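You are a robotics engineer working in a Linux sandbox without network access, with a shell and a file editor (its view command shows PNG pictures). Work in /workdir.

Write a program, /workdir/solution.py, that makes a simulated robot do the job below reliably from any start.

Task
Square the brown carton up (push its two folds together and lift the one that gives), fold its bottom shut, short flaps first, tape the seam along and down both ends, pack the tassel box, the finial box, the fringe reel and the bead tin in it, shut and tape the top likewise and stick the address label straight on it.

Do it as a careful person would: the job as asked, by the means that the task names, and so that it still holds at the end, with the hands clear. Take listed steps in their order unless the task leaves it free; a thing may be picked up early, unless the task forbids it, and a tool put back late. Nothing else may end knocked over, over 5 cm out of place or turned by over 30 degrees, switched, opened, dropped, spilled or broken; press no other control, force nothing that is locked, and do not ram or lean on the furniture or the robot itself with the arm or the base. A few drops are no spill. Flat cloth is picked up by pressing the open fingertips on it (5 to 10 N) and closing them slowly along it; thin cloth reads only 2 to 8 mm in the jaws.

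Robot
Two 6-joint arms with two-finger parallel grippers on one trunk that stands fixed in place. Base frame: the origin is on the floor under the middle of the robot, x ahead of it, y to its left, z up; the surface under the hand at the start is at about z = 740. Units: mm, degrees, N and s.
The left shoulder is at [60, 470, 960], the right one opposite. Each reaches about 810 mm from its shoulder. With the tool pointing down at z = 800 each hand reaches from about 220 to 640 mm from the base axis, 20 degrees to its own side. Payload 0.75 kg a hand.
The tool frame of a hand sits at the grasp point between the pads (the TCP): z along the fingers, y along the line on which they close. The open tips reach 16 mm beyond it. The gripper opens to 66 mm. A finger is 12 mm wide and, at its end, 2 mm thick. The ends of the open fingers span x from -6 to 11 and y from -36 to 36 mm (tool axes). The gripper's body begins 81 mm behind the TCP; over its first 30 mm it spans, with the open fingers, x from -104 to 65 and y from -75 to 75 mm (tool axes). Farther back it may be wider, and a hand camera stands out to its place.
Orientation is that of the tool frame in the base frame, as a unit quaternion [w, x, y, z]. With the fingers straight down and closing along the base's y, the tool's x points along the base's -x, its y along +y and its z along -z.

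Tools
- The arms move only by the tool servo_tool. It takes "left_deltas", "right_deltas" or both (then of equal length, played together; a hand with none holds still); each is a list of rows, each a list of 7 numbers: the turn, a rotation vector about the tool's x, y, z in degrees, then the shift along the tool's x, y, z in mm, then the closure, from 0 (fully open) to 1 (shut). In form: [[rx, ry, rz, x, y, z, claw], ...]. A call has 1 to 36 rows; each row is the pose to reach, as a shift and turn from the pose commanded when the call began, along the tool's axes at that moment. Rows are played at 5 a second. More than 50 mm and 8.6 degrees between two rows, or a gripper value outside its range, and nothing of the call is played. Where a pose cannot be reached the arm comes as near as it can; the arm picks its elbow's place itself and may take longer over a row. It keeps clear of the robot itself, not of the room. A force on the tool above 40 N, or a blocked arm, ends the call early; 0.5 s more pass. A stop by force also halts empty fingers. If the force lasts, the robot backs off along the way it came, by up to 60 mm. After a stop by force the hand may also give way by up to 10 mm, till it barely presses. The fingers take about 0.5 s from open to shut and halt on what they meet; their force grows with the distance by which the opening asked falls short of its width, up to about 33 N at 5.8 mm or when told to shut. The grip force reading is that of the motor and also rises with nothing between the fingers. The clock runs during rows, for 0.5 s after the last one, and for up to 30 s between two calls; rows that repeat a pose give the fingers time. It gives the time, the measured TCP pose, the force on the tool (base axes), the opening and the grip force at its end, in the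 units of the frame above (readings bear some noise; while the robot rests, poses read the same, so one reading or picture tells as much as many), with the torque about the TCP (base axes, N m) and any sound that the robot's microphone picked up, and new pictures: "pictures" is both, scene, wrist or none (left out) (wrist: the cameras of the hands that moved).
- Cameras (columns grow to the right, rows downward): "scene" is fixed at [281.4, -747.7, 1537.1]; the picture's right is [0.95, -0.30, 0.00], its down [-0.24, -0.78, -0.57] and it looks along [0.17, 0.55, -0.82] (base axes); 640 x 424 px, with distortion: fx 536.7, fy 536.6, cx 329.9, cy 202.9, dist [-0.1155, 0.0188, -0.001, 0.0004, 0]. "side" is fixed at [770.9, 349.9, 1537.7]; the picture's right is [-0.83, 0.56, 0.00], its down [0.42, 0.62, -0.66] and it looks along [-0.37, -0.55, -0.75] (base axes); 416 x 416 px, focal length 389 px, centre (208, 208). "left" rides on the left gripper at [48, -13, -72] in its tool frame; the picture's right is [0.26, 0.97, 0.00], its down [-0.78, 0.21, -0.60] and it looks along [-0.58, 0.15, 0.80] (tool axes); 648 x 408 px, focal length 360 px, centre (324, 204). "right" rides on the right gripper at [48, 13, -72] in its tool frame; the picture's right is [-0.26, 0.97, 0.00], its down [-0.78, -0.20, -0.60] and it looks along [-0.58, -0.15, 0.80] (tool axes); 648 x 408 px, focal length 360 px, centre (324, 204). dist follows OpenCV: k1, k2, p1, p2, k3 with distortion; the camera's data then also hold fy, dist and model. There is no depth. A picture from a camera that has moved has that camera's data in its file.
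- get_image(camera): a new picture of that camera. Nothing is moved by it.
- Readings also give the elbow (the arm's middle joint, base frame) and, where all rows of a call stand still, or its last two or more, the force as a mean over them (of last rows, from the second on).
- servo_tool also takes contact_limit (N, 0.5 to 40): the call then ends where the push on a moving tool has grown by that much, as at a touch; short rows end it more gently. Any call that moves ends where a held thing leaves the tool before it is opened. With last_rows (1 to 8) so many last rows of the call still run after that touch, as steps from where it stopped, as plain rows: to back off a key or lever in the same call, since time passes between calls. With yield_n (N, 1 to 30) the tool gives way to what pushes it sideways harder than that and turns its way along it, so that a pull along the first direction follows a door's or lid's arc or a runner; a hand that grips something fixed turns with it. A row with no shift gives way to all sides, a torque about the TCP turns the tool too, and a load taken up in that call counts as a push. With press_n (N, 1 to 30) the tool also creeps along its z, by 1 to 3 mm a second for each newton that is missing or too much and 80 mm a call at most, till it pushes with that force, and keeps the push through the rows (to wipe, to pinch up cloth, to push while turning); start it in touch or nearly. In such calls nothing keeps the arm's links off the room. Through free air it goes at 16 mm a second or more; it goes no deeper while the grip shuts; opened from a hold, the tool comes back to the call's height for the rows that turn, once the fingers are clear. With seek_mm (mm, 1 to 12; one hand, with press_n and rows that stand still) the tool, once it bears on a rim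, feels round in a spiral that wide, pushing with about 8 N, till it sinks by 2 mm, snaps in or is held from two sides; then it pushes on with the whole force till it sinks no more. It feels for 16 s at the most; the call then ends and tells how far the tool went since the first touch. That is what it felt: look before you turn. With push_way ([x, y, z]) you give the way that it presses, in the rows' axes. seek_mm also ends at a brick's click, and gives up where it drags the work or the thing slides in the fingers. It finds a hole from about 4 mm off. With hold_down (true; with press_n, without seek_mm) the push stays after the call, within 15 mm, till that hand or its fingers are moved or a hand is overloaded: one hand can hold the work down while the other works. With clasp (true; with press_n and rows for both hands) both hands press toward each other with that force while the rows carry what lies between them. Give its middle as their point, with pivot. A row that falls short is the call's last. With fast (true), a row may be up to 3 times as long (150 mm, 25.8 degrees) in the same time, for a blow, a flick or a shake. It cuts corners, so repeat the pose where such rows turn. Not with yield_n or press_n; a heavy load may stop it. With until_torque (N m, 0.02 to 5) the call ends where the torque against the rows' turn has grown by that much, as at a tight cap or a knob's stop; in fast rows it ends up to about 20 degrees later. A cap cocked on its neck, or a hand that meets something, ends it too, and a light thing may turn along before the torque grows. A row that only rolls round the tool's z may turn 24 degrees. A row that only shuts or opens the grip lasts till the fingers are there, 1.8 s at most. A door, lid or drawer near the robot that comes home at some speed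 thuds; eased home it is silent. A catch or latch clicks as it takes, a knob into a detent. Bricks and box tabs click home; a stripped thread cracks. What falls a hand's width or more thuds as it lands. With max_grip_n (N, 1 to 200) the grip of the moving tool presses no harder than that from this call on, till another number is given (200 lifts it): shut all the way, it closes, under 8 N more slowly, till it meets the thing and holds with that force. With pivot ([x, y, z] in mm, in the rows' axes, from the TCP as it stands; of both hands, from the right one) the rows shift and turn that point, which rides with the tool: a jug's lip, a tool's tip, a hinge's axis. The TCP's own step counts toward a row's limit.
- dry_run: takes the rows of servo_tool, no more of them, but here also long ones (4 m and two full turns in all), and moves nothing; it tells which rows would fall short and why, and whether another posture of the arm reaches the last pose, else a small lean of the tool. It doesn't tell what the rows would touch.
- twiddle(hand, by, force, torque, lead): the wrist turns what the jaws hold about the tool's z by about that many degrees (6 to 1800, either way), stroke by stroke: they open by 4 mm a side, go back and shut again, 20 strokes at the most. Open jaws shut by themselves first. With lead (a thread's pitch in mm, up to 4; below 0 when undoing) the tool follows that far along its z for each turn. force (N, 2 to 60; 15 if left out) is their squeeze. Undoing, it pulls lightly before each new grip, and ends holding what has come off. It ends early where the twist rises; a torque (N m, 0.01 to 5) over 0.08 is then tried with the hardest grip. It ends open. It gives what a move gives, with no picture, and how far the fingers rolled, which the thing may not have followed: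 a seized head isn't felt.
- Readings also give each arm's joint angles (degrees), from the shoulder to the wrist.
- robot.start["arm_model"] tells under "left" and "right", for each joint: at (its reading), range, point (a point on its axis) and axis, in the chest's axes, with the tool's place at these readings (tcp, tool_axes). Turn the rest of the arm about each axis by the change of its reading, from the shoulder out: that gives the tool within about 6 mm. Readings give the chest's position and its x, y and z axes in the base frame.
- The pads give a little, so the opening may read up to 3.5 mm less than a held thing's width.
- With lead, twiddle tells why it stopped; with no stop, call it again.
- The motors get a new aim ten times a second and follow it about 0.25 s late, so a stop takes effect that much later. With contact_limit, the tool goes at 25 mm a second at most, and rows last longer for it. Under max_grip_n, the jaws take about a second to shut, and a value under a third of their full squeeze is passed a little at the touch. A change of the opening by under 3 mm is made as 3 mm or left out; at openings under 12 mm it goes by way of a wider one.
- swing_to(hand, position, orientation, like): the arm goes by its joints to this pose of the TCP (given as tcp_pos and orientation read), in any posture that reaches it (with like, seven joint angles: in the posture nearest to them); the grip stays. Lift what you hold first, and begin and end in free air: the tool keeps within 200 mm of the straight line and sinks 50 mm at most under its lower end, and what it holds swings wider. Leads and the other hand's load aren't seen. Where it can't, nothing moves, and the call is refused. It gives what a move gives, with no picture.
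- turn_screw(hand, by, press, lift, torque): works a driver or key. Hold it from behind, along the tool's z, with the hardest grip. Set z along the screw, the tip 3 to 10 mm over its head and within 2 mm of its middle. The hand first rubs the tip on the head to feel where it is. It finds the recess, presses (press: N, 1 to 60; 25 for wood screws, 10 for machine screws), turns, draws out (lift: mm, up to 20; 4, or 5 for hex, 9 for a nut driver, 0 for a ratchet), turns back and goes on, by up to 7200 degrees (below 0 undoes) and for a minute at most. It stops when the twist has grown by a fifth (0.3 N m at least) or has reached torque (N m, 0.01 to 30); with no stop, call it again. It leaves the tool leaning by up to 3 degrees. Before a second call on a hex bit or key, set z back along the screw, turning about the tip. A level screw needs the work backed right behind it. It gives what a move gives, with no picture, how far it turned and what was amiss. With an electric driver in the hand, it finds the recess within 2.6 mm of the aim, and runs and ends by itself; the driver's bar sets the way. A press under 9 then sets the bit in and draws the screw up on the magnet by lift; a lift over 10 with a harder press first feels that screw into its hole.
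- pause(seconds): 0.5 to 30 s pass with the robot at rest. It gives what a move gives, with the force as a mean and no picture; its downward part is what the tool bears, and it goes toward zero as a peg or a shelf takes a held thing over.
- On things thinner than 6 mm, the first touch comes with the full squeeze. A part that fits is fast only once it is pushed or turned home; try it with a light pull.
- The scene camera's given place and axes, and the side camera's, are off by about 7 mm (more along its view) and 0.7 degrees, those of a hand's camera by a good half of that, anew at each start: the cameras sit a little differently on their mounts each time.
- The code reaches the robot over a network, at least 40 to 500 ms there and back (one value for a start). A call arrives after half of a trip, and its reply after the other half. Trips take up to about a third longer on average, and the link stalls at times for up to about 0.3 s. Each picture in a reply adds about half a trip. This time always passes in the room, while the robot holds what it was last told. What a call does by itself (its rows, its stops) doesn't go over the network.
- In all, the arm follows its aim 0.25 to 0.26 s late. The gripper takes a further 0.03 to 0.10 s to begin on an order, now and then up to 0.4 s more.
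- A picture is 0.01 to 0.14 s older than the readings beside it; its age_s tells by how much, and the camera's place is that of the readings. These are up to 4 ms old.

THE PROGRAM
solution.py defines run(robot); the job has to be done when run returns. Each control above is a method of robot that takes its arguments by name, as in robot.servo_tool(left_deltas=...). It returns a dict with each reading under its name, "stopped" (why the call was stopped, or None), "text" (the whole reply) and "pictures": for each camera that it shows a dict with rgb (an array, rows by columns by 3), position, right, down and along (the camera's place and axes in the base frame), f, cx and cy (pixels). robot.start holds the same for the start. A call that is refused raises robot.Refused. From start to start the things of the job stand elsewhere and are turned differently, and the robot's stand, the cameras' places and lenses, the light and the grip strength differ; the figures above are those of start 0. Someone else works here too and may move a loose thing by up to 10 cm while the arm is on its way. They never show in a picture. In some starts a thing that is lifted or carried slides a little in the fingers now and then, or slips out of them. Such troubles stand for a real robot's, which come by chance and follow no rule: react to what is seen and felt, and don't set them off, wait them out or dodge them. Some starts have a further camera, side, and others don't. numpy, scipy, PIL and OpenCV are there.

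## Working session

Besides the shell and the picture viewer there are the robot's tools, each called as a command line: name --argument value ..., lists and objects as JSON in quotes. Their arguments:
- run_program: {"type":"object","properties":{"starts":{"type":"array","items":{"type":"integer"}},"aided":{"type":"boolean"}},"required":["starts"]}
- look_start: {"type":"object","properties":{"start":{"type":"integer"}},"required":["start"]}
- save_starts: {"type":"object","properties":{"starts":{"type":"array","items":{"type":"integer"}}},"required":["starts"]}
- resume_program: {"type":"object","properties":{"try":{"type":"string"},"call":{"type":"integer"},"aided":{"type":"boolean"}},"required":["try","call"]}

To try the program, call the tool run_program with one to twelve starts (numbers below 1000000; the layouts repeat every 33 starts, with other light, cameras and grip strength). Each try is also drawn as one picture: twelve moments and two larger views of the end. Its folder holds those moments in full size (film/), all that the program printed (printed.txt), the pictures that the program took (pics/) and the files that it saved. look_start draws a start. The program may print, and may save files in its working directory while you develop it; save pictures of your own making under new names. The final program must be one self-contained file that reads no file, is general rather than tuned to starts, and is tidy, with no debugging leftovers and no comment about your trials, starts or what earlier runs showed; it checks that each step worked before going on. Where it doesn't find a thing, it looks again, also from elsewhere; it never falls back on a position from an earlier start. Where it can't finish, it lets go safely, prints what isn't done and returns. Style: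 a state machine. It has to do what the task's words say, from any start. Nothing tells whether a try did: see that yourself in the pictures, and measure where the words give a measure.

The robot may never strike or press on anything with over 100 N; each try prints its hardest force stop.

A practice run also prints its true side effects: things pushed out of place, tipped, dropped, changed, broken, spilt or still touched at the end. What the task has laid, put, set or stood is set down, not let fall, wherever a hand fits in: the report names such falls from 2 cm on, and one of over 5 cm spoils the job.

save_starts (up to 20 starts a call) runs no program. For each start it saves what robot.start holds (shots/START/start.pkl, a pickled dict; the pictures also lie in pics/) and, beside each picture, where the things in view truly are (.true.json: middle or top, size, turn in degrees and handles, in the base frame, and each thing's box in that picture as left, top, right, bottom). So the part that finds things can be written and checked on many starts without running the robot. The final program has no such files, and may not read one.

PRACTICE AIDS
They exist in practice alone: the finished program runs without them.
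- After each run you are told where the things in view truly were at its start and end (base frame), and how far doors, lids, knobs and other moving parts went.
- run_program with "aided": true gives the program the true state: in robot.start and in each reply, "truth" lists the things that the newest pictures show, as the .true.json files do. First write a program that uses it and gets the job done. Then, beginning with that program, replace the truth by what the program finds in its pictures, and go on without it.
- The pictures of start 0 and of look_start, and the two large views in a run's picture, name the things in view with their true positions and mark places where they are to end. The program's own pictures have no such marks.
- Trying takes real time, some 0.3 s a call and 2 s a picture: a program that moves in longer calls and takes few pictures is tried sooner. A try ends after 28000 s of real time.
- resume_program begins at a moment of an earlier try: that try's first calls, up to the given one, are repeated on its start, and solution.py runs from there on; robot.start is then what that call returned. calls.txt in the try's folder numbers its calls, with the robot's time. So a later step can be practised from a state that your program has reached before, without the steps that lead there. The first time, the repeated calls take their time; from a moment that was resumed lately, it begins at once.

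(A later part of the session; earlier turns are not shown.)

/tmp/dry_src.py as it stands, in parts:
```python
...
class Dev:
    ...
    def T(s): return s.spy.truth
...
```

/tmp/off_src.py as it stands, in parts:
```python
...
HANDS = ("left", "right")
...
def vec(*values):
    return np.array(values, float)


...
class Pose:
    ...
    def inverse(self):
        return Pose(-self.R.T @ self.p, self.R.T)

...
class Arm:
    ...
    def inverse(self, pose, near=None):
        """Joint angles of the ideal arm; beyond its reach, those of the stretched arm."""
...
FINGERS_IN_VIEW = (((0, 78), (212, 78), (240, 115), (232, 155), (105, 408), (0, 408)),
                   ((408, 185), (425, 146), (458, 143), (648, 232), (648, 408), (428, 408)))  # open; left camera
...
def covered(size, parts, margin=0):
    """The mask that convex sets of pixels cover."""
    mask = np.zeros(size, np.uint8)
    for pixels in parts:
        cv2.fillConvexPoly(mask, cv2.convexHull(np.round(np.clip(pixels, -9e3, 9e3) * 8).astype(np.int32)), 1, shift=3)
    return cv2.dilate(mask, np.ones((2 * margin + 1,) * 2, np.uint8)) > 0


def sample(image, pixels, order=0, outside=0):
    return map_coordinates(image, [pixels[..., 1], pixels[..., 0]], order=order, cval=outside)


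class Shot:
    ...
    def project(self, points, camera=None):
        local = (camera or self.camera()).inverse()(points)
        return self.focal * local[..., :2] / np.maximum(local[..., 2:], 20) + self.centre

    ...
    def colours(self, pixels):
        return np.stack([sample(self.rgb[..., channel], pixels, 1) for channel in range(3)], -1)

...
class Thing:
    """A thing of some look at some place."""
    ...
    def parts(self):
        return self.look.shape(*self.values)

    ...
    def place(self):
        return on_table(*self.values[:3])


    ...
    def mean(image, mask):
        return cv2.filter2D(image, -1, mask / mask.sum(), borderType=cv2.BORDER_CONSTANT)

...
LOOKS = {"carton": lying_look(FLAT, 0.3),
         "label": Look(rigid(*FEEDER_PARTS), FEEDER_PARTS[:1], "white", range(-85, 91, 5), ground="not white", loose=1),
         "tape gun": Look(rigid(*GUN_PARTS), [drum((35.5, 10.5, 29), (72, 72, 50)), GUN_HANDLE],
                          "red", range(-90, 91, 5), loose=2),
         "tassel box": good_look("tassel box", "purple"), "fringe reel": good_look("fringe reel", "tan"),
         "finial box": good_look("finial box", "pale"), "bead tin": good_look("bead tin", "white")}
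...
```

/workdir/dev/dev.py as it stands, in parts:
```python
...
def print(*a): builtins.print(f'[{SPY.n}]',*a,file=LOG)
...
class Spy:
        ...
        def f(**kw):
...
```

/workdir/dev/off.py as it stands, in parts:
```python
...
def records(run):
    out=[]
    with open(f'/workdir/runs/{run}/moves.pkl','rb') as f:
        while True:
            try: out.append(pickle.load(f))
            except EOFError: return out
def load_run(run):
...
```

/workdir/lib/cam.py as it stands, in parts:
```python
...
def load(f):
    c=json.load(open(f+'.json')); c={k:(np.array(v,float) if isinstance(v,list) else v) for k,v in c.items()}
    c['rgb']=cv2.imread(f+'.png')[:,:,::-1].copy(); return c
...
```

View /workdir/v/m.png

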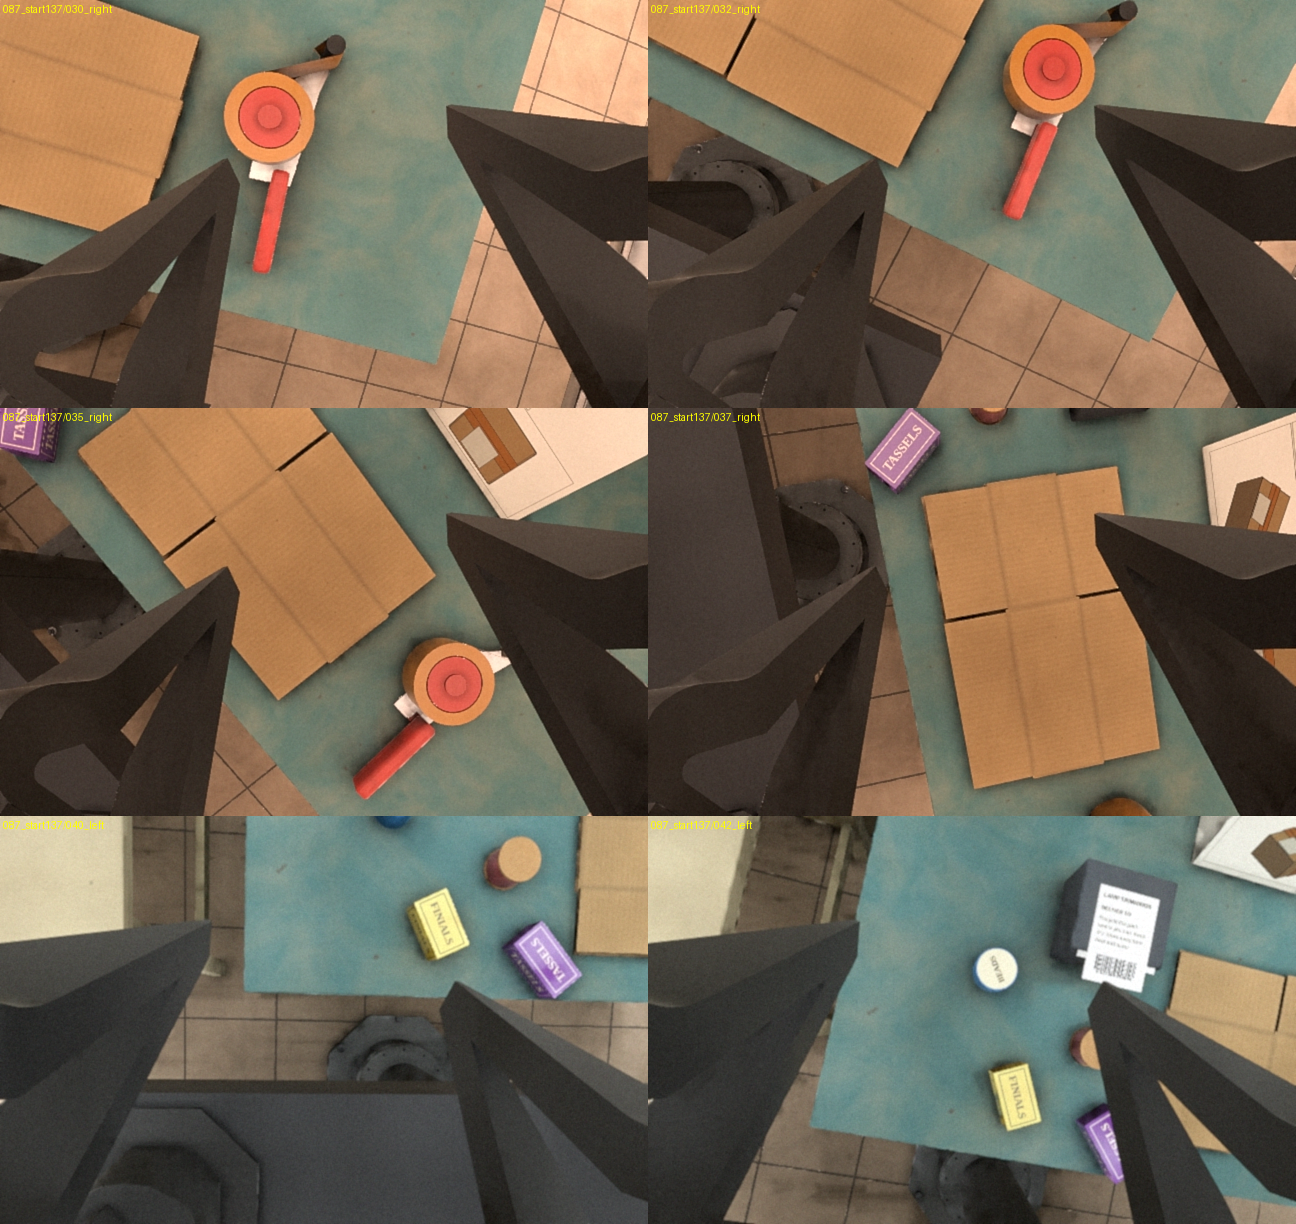

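```bash
cd /workdir; cat src/30_seeing.py | sed -n 1,135p; sed -n 1,84p src/35_things.py | grep -n -i "look\|gun" | cut -c1-170
```

```text
# ---------------------------------------------------------------- seeing
# A thing is a set of convex parts. It is first spotted by its colour; then its outline is fitted to the pictures.

FINGERS_IN_VIEW = (((0, 78), (212, 78), (240, 115), (232, 155), (105, 408), (0, 408)),
                   ((408, 185), (425, 146), (458, 143), (648, 232), (648, 408), (428, 408)))  # open; left camera
TINTS = {"table": ((110, 205), (0.06, 0.52), 0.08), "tan": ((17, 47), (0.2, 0.6), 0.25),
         "purple": ((235, 320), (0.12, 1), 0.12), "yellow": ((45, 75), (0.15, 1), 0.2),
         "red": ((335, 14), (0.25, 1), 0.2)}  # hue, saturation, least value
ERROR_SPREAD = vec(1.5, 0.6, 0.6, 3, 1.2, 1.5, 5, 5, 3, 3, 3, 3, 0.3, 0.3, 0.3)
CELL = 2.5  # of the map of the table
MAP = np.stack(np.meshgrid(np.arange(130, 830, CELL), np.arange(-880, 520, CELL), 0.0), -1)[:, :, 0]


def covered(size, parts, margin=0):
    """The mask that convex sets of pixels cover."""
    mask = np.zeros(size, np.uint8)
    for pixels in parts:
        cv2.fillConvexPoly(mask, cv2.convexHull(np.round(np.clip(pixels, -9e3, 9e3) * 8).astype(np.int32)), 1, shift=3)
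    return cv2.dilate(mask, np.ones((2 * margin + 1,) * 2, np.uint8)) > 0


def sample(image, pixels, order=0, outside=0):
    return map_coordinates(image, [pixels[..., 1], pixels[..., 0]], order=order, cval=outside)


class Shot:
    """A picture of a hand's camera."""

    def __init__(self, arm, picture, other_balls):
        self.arm, self.joints = arm, arm.read
        axes = np.column_stack([picture[name] for name in ("right", "down", "along")])
        self.mount = arm.forward(arm.read).inverse() @ Pose(picture["position"], axes)
        self.focal, self.centre = picture["f"], vec(picture["cx"], picture["cy"]) - 0.5
        self.rgb = cv2.GaussianBlur(np.float32(picture["rgb"]) / 255, (0, 0), 0.7)
        self.hsv = cv2.cvtColor(self.rgb, cv2.COLOR_RGB2HSV)
        self.size = self.rgb.shape[:2]
        fingers = covered(self.size, [vec(*corners) for corners in FINGERS_IN_VIEW])[:, ::-arm.side]
        other_arm = self.cover([block(middle, [1.8 * radius] * 3) for middle, radius in zip(*other_balls)], 6)
        self.free = ~fingers & ~other_arm

    def camera(self):
        errors = self.arm.errors
        return self.arm.true_pose(self.joints) @ Pose(self.mount.p + errors[9:12], turn(errors[12:]) @ self.mount.R)

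    def depth(self, points):
        return self.camera().inverse()(points)[..., 2]

    def project(self, points, camera=None):
        local = (camera or self.camera()).inverse()(points)
        return self.focal * local[..., :2] / np.maximum(local[..., 2:], 20) + self.centre

    def cover(self, parts, margin=0):
        camera = self.camera()
        ahead = [part for part in parts if camera.inverse()(part)[:, 2].max() > 30]
        return covered(self.size, [self.project(part, camera) for part in ahead], margin)

    def shows(self, point):
        return self.depth(point) > 30 and sample(self.free, self.project(block(point, (90, 90, 0)))).all()

    def colours(self, pixels):
        return np.stack([sample(self.rgb[..., channel], pixels, 1) for channel in range(3)], -1)

    def tinted(self, tint):
        hue, saturation, value = np.moveaxis(self.hsv, 2, 0)
        if tint == "white":
            table = np.median(np.append(value[self.tinted("table")], 0.6))
            return (value > 0.45 + 0.55 * table) & (saturation < 0.25)
        if tint == "not white":
            return ~self.tinted("white")
        if tint == "pale":  # glare bleaches yellow
            return self.tinted("white") | self.tinted("yellow")
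        (low, high), (weakest, strongest), darkest = TINTS[tint]
        of_hue = (hue - low) % 360 <= (high - low) % 360
        return of_hue & (saturation >= weakest) & (saturation <= strongest) & (value >= darkest)

    def beside(self, things):
        """Where the picture is free of the robot and of these things."""
        return self.free & ~self.cover([part for thing in things for part in thing.parts()], 3)


class Look:
    """How a kind of thing shows.

    Its shape gives convex parts for x, y, yaw and `more` values, each a usual value and its spread; the last `loose`
    parts are too rough to be fitted. It is spotted by marks of a tint on a ground, at one of its yaws.
    `up` tells which side of it is up.
    """

    def __init__(self, shape, marks, tint, yaws, more=(), ground="table", loose=0, up=None):
        self.shape, self.marks, self.tint, self.yaws = shape, marks, tint, yaws
        self.more, self.ground, self.loose, self.up = np.reshape(more, (-1, 2)), ground, loose, up


class Thing:
    """A thing of some look at some place."""

    def __init__(self, look, x, y, yaw):
        self.look = look
        self.guess = vec(x, y, yaw, *look.more[:, 0])
        self.spread = vec(100, 100, 30 if len(look.yaws) > 1 else 0.01, *look.more[:, 1])
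        self.values = self.guess.copy()

    def parts(self):
        return self.look.shape(*self.values)

    @property
    def place(self):
        return on_table(*self.values[:3])


def on_table(x, y, yaw):
    return Pose((x, y, TABLE), rot_z(yaw))


def rigid(*parts):
    """The shape of a thing whose parts are given round the middle of its foot."""
    return lambda x, y, yaw: [on_table(x, y, yaw)(part) for part in parts]


def tint_maps(shots, height, tints, others):
    """For the map's cells at a height: whether any picture shows them, and the share in which they have each tint."""
    counts, *votes = np.zeros((1 + len(tints), *MAP.shape[:2]), np.float32)
    for shot in shots:
        pixels = shot.project(MAP + height * UP)
        seen = sample(shot.beside(others), pixels) & (shot.depth(MAP + height * UP) > 30)
        counts += seen
        for tint, vote in zip(tints, votes):
            vote += seen & sample(shot.tinted(tint), pixels)
    return [np.minimum(counts, 1), *(vote / np.maximum(counts, 1) for vote in votes)]


def spot(shots, look, others=(), count=3):
    """The things of a look where its marks fit the pictures best, each with a score of up to 1."""
    def mean(image, mask):
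        return cv2.filter2D(image, -1, mask / mask.sum(), borderType=cv2.BORDER_CONSTANT)
41:def lying_look(wall, spread, bottom=0):
47:    return Look(shape, marks, "tan", range(45, 136, 3), [(wall, spread)], up="side")
50:def standing_look(end, short, far, near, wall=90):
57:    return Look(shape, marks, "tan", range(70, 161, 6), angles, up=end)
60:def sheet_look(height):
63:    return Look(rigid(sheet), [sheet], "white", range(0, 180, 5), ground="not white")
66:def good_look(name, tint):
71:    return Look(rigid(part), [part], tint, range(0, 180, 10 if length > width else 180))
74:GUN_HANDLE = np.vstack([block((-91.3, -17, 29), size) for size in ((122.5, 22, 26), (122.5, 16, 32))])
75:GUN_PARTS = (drum((35.5, 10.5, 29), (108, 108, 49)), GUN_HANDLE, drum((140.5, -49.5, 29), (23.5, 23.5, 52)),
79:LOOKS = {"carton": lying_look(FLAT, 0.3),
80:         "label": Look(rigid(*FEEDER_PARTS), FEEDER_PARTS[:1], "white", range(-85, 91, 5), ground="not white", loose=1),
81:         "tape gun": Look(rigid(*GUN_PARTS), [drum((35.5, 10.5, 29), (72, 72, 50)), GUN_HANDLE],
83:         "tassel box": good_look("tassel box", "purple"), "fringe reel": good_look("fringe reel", "tan"),
84:         "finial box": good_look("finial box", "pale"), "bead tin": good_look("bead tin", "white")}
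```

```bash
cd /workdir && sed -n 135,300p src/30_seeing.py; sed -n 74,84p src/35_things.py
```

```text
        return cv2.filter2D(image, -1, mask / mask.sum(), borderType=cv2.BORDER_CONSTANT)

    height = TABLE + np.mean([mark[:, 2].max() for mark in look.marks])
    seen, own, ground = tint_maps(shots, height, (look.tint, look.ground), others)
    half = int(max(np.linalg.norm(mark[:, :2], axis=1).max() for mark in look.marks) / CELL) + 9
    scores = []
    for yaw in look.yaws:
        outline = [(mark @ rot_z(yaw).T)[:, :2] / CELL + half for mark in look.marks]
        inside, near, far = (covered((2 * half + 1,) * 2, outline, margin) for margin in (0, 2, 7))
        scores.append(mean(own, inside) * mean(ground - own, far & ~near) / np.maximum(mean(seen, far & ~near), 0.5))
    best, found = np.max(scores, axis=0), []
    for _ in range(count):
        _, score, _, (column, row) = cv2.minMaxLoc(best)
        yaw = look.yaws[np.argmax([image[row, column] for image in scores])]
        found.append((score, Thing(look, *MAP[row, column, :2], yaw)))
        cv2.circle(best, (column, row), 14, 0, -1)
    return found


class Sighting:
    """Where a picture shows the outline of a thing, sought within a reach in pixels of where it should be."""

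    def __init__(self, shot, thing, reach, others=()):
        self.shot, self.thing = shot, thing
        parts = thing.parts()
        corners = np.vstack(parts)
        pixels, depths = shot.project(corners), shot.depth(corners)
        self.slack = max(2, 1.5 * shot.focal / max(depths.mean(), 100))  # the pixels by which a good fit may miss
        ends, shares, first = [np.zeros((0, 2), int)], [np.zeros(0)], 0
        for part in parts[:len(parts) - thing.look.loose]:
            hull = first + cv2.convexHull(np.float32(pixels[first:first + len(part)]), returnPoints=False).ravel()
            first += len(part)
            for a, b in zip(hull, np.roll(hull, -1)):
                length = np.linalg.norm(pixels[b] - pixels[a])
                if min(depths[[a, b]]) > 50 and length > 3:
                    count = max(int(length / 8), 1)
                    ends.append(np.tile((a, b), (count, 1)))
                    shares.append((np.arange(count) + 0.5) / count)
        self.ends, self.shares = np.vstack(ends), np.concatenate(shares)
        along = pixels[self.ends[:, 1]] - pixels[self.ends[:, 0]]
        self.normals = along[:, ::-1] * (1, -1) / np.linalg.norm(along, axis=1, keepdims=True)
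        self.found = shot.project(self.points(corners))
        free, own = shot.beside(others), shot.cover(parts[:1] if thing.look.tint == "white" else parts)
        self.keep(np.all([sample(free & ~own, self.found + step * self.normals) for step in (2.5, 5)], axis=0))
        self.search(reach, free)

    def keep(self, which):
        self.ends, self.shares, self.normals, self.found = (
            field[which] for field in (self.ends, self.shares, self.normals, self.found))

    def search(self, reach, free):
        """Moves each point to the nearest step from the thing to its ground, and there to the colour between them.

        A point at an edge before some other background neither counts for the thing nor against it.
        """
        shot = self.shot
        ground = shot.tinted("not white" if self.thing.look.tint == "white" else self.thing.look.ground)
        steps = np.arange(-reach - 3, reach + 4)
        lines = self.found[:, None] + (steps[:, None] + 0.5) * self.normals[:, None]
        outside, inside = (sliding_window_view(sample(mask & free, lines), 7, axis=1) for mask in (ground, ~ground))
        edges = inside[..., :3].all(2) & outside[..., 3:].all(2)
        nearest = np.argmin(np.abs(steps[3:-3]) + 1e3 * ~edges, axis=1)
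        within, beyond = (shot.colours(self.found + step * self.normals) for step in (-3, 3))
        plain = np.linalg.norm(within - beyond, axis=1) < 0.12 * np.linalg.norm(within, axis=1)
        self.sought = np.sum(edges.any(1) | plain | outside[:, reach].any(1))
        self.found = self.found + steps[3:-3][nearest, None] * self.normals
        self.keep(edges.any(1))
        fine = np.arange(-3, 3.1, 0.5)
        for _ in range(2):
            lines = self.found[:, None] + fine[:, None] * self.normals[:, None]
            colours = shot.colours(lines)
            step = colours[:, 0] - colours[:, -1]
            share = ((colours - colours[:, -1:]) * step[:, None]).sum(2) / ((step ** 2).sum(1, keepdims=True) + 1e-6)
            self.found = self.found + (np.clip(share, 0, 1).sum(1, keepdims=True) - len(fine) / 2) / 2 * self.normals

    def points(self, corners):
        shares = self.shares[:, None]
        return (1 - shares) * corners[self.ends[:, 0]] + shares * corners[self.ends[:, 1]]

    def misses(self, camera=None, corners=None):
        """By how many pixels the thing's outline lies outside what the picture shows."""
        points = self.points(np.vstack(self.thing.parts()) if corners is None else corners)
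        return ((self.shot.project(points, camera) - self.found) * self.normals).sum(1)


def nudged(values, compute):
    """What is computed with each of the values made a hundredth greater in turn."""
    results = []
    for i in range(len(values)):
        values[i] += 0.01
        results.append(compute())
        values[i] -= 0.01
    return results


def adjust(sightings, scale, arms=()):
    """Moves the things, and the errors of these arms, till the outlines fit; misses beyond the scale count little."""
    sightings = [sighting for sighting in sightings if len(sighting.found)]
    unknowns = {arm: (arm.errors, np.zeros(len(ERROR_SPREAD)), ERROR_SPREAD) for arm in arms}
    unknowns.update({s.thing: (s.thing.values, s.thing.guess, s.thing.spread) for s in sightings})
    if not sightings:
        return
    bounds = np.cumsum([0, *(len(values) for values, _, _ in unknowns.values())])
    columns = {owner: np.arange(low, high) for owner, low, high in zip(unknowns, bounds, bounds[1:])}
    for _ in range(3):
        values, guess, spread = (np.concatenate(field) for field in zip(*unknowns.values()))
        matrix, slope = np.diag(spread ** -2.0), (values - guess) / spread ** 2
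        shapes = {thing: [np.vstack(parts) for parts in (thing.parts(), *nudged(thing.values, thing.parts))]
                  for thing in {s.thing for s in sightings}}
        cameras = {shot: [shot.camera(), *(nudged(shot.arm.errors, shot.camera) if shot.arm in arms else ())]
                   for shot in {s.shot for s in sightings}}
        for s in sightings:
            (camera, *other_cameras), (corners, *other_corners) = cameras[s.shot], shapes[s.thing]
            misses = s.misses(camera, corners)
            changes = 100 * (np.array([*(s.misses(camera, other) for other in other_corners),
                                       *(s.misses(other, corners) for other in other_cameras)]) - misses)
            which = np.r_[columns[s.thing], columns.get(s.shot.arm, np.zeros(0, int))]
            weighted = changes / (1 + (misses / scale) ** 2) / max(scale, 1.5) ** 2
            matrix[np.ix_(which, which)] += weighted @ changes.T
            slope[which] += weighted @ misses
        step = np.linalg.solve(matrix, slope)
        for owner, (values, _, _) in unknowns.items():
            values -= step[columns[owner]]


def fit(shots, things, reaches=(24, 12, 6, 4), arms=(), others=()):
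    """Fits things to pictures, coarse to fine; gives the last sightings."""
    for reach in reaches:
        sightings = [Sighting(shot, thing, reach, [other for other in (*things, *others) if other is not thing])
                     for shot in shots for thing in things]
        adjust(sightings, reach / 4, arms)
    return sightings


def agreement(sightings):
    """The number of outline points that lie where the pictures show an edge, and their share."""
    near = sum(int((np.abs(sighting.misses()) < sighting.slack).sum()) for sighting in sightings)
    return near, near / max(sum(sighting.sought for sighting in sightings), 1)


def locate(shots, looks, others=(), expected=None):
    """The thing of one of these looks that the pictures show, or None; it is first sought where it is expected."""
    def worth(thing):
        near, share = agreement(fit(shots, [thing], (30, 15, 8, 4), others=others))
        return share * min(near / 20, 1) * (abs(thing.values[2] - thing.guess[2]) < 40)

    hoped = [] if expected is None else [Thing(look, *expected) for look in looks]
    rated = [(worth(thing), thing) for thing in hoped]
    if not any(fitting > 0.6 for fitting, _ in rated):
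        spotted = [(worth(thing), score, thing) for look in looks for score, thing in spot(shots, look, others)
                   if score > 0.12]
        rated = [(fitting * score, thing) for fitting, score, thing in spotted if fitting > 0.55]
    return max(rated, key=lambda pair: pair[0], default=(0, None))[1]


def view(arm, eye, target, roll=0.0):
    """The hand's pose that has its camera at the eye, with the target between and above the fingertips."""
    along, right = unit((-0.58, -0.15 * arm.side, 0.8)), unit((-0.26 * arm.side, 0.97, 0))
    mount = Pose((48, 13 * arm.side, -72), axes_zy(along, np.cross(along, right)))
    sight = vec(*target) - vec(*eye)
    outward = heading(azimuth(vec(*target) - arm.shoulder) + roll)
    return Pose(eye, axes_zy(sight, outward + UP)) @ Pose((0, 0, 0), rot_x(-10)) @ mount.inverse()
GUN_HANDLE = np.vstack([block((-91.3, -17, 29), size) for size in ((122.5, 22, 26), (122.5, 16, 32))])
GUN_PARTS = (drum((35.5, 10.5, 29), (108, 108, 49)), GUN_HANDLE, drum((140.5, -49.5, 29), (23.5, 23.5, 52)),
             block((-10, -4, 2), (76, 62, 4)), block((102, -22, 27), (70, 56, 54)))
LABEL_SHEET = block((0, 0, 0), (*LABEL[:2], 0.1))
FEEDER_PARTS = (LABEL_SHEET + LABEL[2] * UP, block((26, 0, LABEL[2] / 2), (118, 120, LABEL[2] - 1)))
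LOOKS = {"carton": lying_look(FLAT, 0.3),
         "label": Look(rigid(*FEEDER_PARTS), FEEDER_PARTS[:1], "white", range(-85, 91, 5), ground="not white", loose=1),
         "tape gun": Look(rigid(*GUN_PARTS), [drum((35.5, 10.5, 29), (72, 72, 50)), GUN_HANDLE],
                          "red", range(-90, 91, 5), loose=2),
         "tassel box": good_look("tassel box", "purple"), "fringe reel": good_look("fringe reel", "tan"),
         "finial box": good_look("finial box", "pale"), "bead tin": good_look("bead tin", "white")}
```

```bash
cd /workdir && cat > dev/t15.py <<'E'
# t15.py globs : colour of fingers, table and carton in the survey pictures of each camera
exec(open('/workdir/dev/off.py').read())
out={}
for run in sorted(p.split('/')[-1] for g in sys.argv[1:] for p in glob.glob('/workdir/runs/'+g)):
    s=int(run.split('start')[1])
    if any(k[0]==s for k in out): continue
    try: R=records(run); T=pickle.load(open(f'/workdir/runs/{run}/truth0.pkl','rb')); S,_=load_run(run); ns=[r[1] for r in R if r[0]=='shot'][:14]; shots=[S[n] for n in ns]
    except Exception as e: continue
    c=T['brown carton']; th=Thing(LOOKS['carton'],*c['centre'][:2],c['yaw']+180); P=np.vstack(th.parts()); m=P.mean(0); L=th.place.inverse()(P); lo,hi=L.min(0),L.max(0); mid=(lo+hi)/2; h=(hi-lo)/2
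    g=np.array(list(product(np.linspace(-1,1,15),repeat=2))); card=th.place(np.c_[mid[:2]+g*h[:2]*.7,np.full(len(g),10)]); e=g[np.abs(g).max(1)==1]; ring=th.place(np.c_[mid[:2]+e*(h[:2]+35),np.zeros(len(e))]); ring=ring[ring[:,0]>300]
    for hand in HANDS:
        F,Tb,C=[],[],[]
        for sh in shots:
            if sh.arm.name!=hand: continue
            raw=getattr(sh,'raw',sh.rgb); f=covered(sh.size,[vec(*c) for c in FINGERS_IN_VIEW])[:,::-sh.arm.side]; f=cv2.erode(f.astype(np.uint8),np.ones((35,35)))>0
            F.append(np.median(sh.rgb[f],axis=0))
            for pts,acc in((ring,Tb),(card,C)):
                px=sh.project(pts); ok=sample(sh.free,px)>0
                if ok.sum()>12: acc.append(np.median(sh.colours(px[ok]),axis=0))
        out[s,hand]=(run,np.array(F),np.array(Tb),np.array(C))
pickle.dump(out,open('/tmp/colours.pkl','wb'))
lr=lambda a:np.log(a[...,[0,2]]/a[...,[1]])
A=np.array([[np.median(lr(x),axis=0) for x in v[1:]] for v in out.values()]); np.set_printoptions(precision=3)
print(len(A),'mean',A.mean(0).ravel(),'\nsd',A.std(0).ravel(),'\nsd after finger balance',(A-A[:,:1]).std(0).ravel(),'\nsd after table balance',(A-A[:,1:2]).std(0).ravel(),'\nwithin camera',np.mean([[lr(x).std(0) for x in v[1:]] for v in out.values()],axis=0).ravel())
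K=list(out); hsv=lambda a:cv2.cvtColor(np.float32(np.median(a,axis=0))[None,None],cv2.COLOR_RGB2HSV)[0,0]
for i in [*np.argsort(A[:,1,0]-A[:,1,1])[[0,1,2,len(A)//2,-5,-4,-3,-2,-1]]]: print(K[i],A[i].ravel(),'table',hsv(out[K[i]][2]),'card',hsv(out[K[i]][3]),'fingers',np.median(out[K[i]][1],axis=0))
E
timeout 560 python3 dev/t15.py '087_*' '085_*' '084_*' '082_*' '081_*' '079_*' '075_*' '077_*'
```

```text
174 mean [-0.027 -0.008 -0.238 -0.029  0.155 -0.282] 
sd [0.047 0.047 0.099 0.063 0.04  0.047] 
sd after finger balance [0.    0.    0.102 0.054 0.012 0.015] 
sd after table balance [0.102 0.054 0.    0.    0.1   0.059] 
within camera [0.014 0.031 0.096 0.055 0.007 0.011]
(92, 'left') [-0.152  0.063 -0.425  0.071  0.053 -0.22 ] table [190.125   0.351   0.555] card [47.556  0.225  0.677] fingers [0.176 0.204 0.217]
(23, 'right') [-0.123  0.074 -0.382  0.067  0.073 -0.219] table [185.652   0.345   0.602] card [43.654  0.255  0.714] fingers [0.183 0.203 0.217]
(101, 'right') [-0.128  0.087 -0.371  0.061  0.07  -0.189] table [190.375   0.35    0.609] card [42.497  0.227  0.711] fingers [0.2   0.22  0.234]
(50, 'right') [-0.002 -0.004 -0.247 -0.009  0.169 -0.272] table [184.993   0.252   0.589] card [33.689  0.354  0.776] fingers [0.221 0.223 0.222]
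(66, 'left') [-0.101  0.041  0.103 -0.134  0.103 -0.24 ] table [32.073  0.217  0.593] card [39.897  0.292  0.648] fingers [0.18  0.198 0.207]
(33, 'left') [-0.039 -0.024  0.04  -0.199  0.142 -0.277] table [51.349  0.207  0.621] card [36.749  0.342  0.785] fingers [0.249 0.256 0.25 ]
(80, 'left') [-0.071  0.021  0.138 -0.165  0.13  -0.254] table [54.955  0.156  0.496] card [37.001  0.314  0.696] fingers [0.166 0.175 0.178]
(47, 'left') [-0.041 -0.037  0.12  -0.208  0.144 -0.291] table [30.832  0.26   0.636] card [36.965  0.353  0.756] fingers [0.223 0.228 0.221]
(113, 'left') [-0.044  0.006  0.141 -0.187  0.147 -0.272] table [47.702  0.232  0.563] card [36.062  0.342  0.692] fingers [0.182 0.189 0.191]
```

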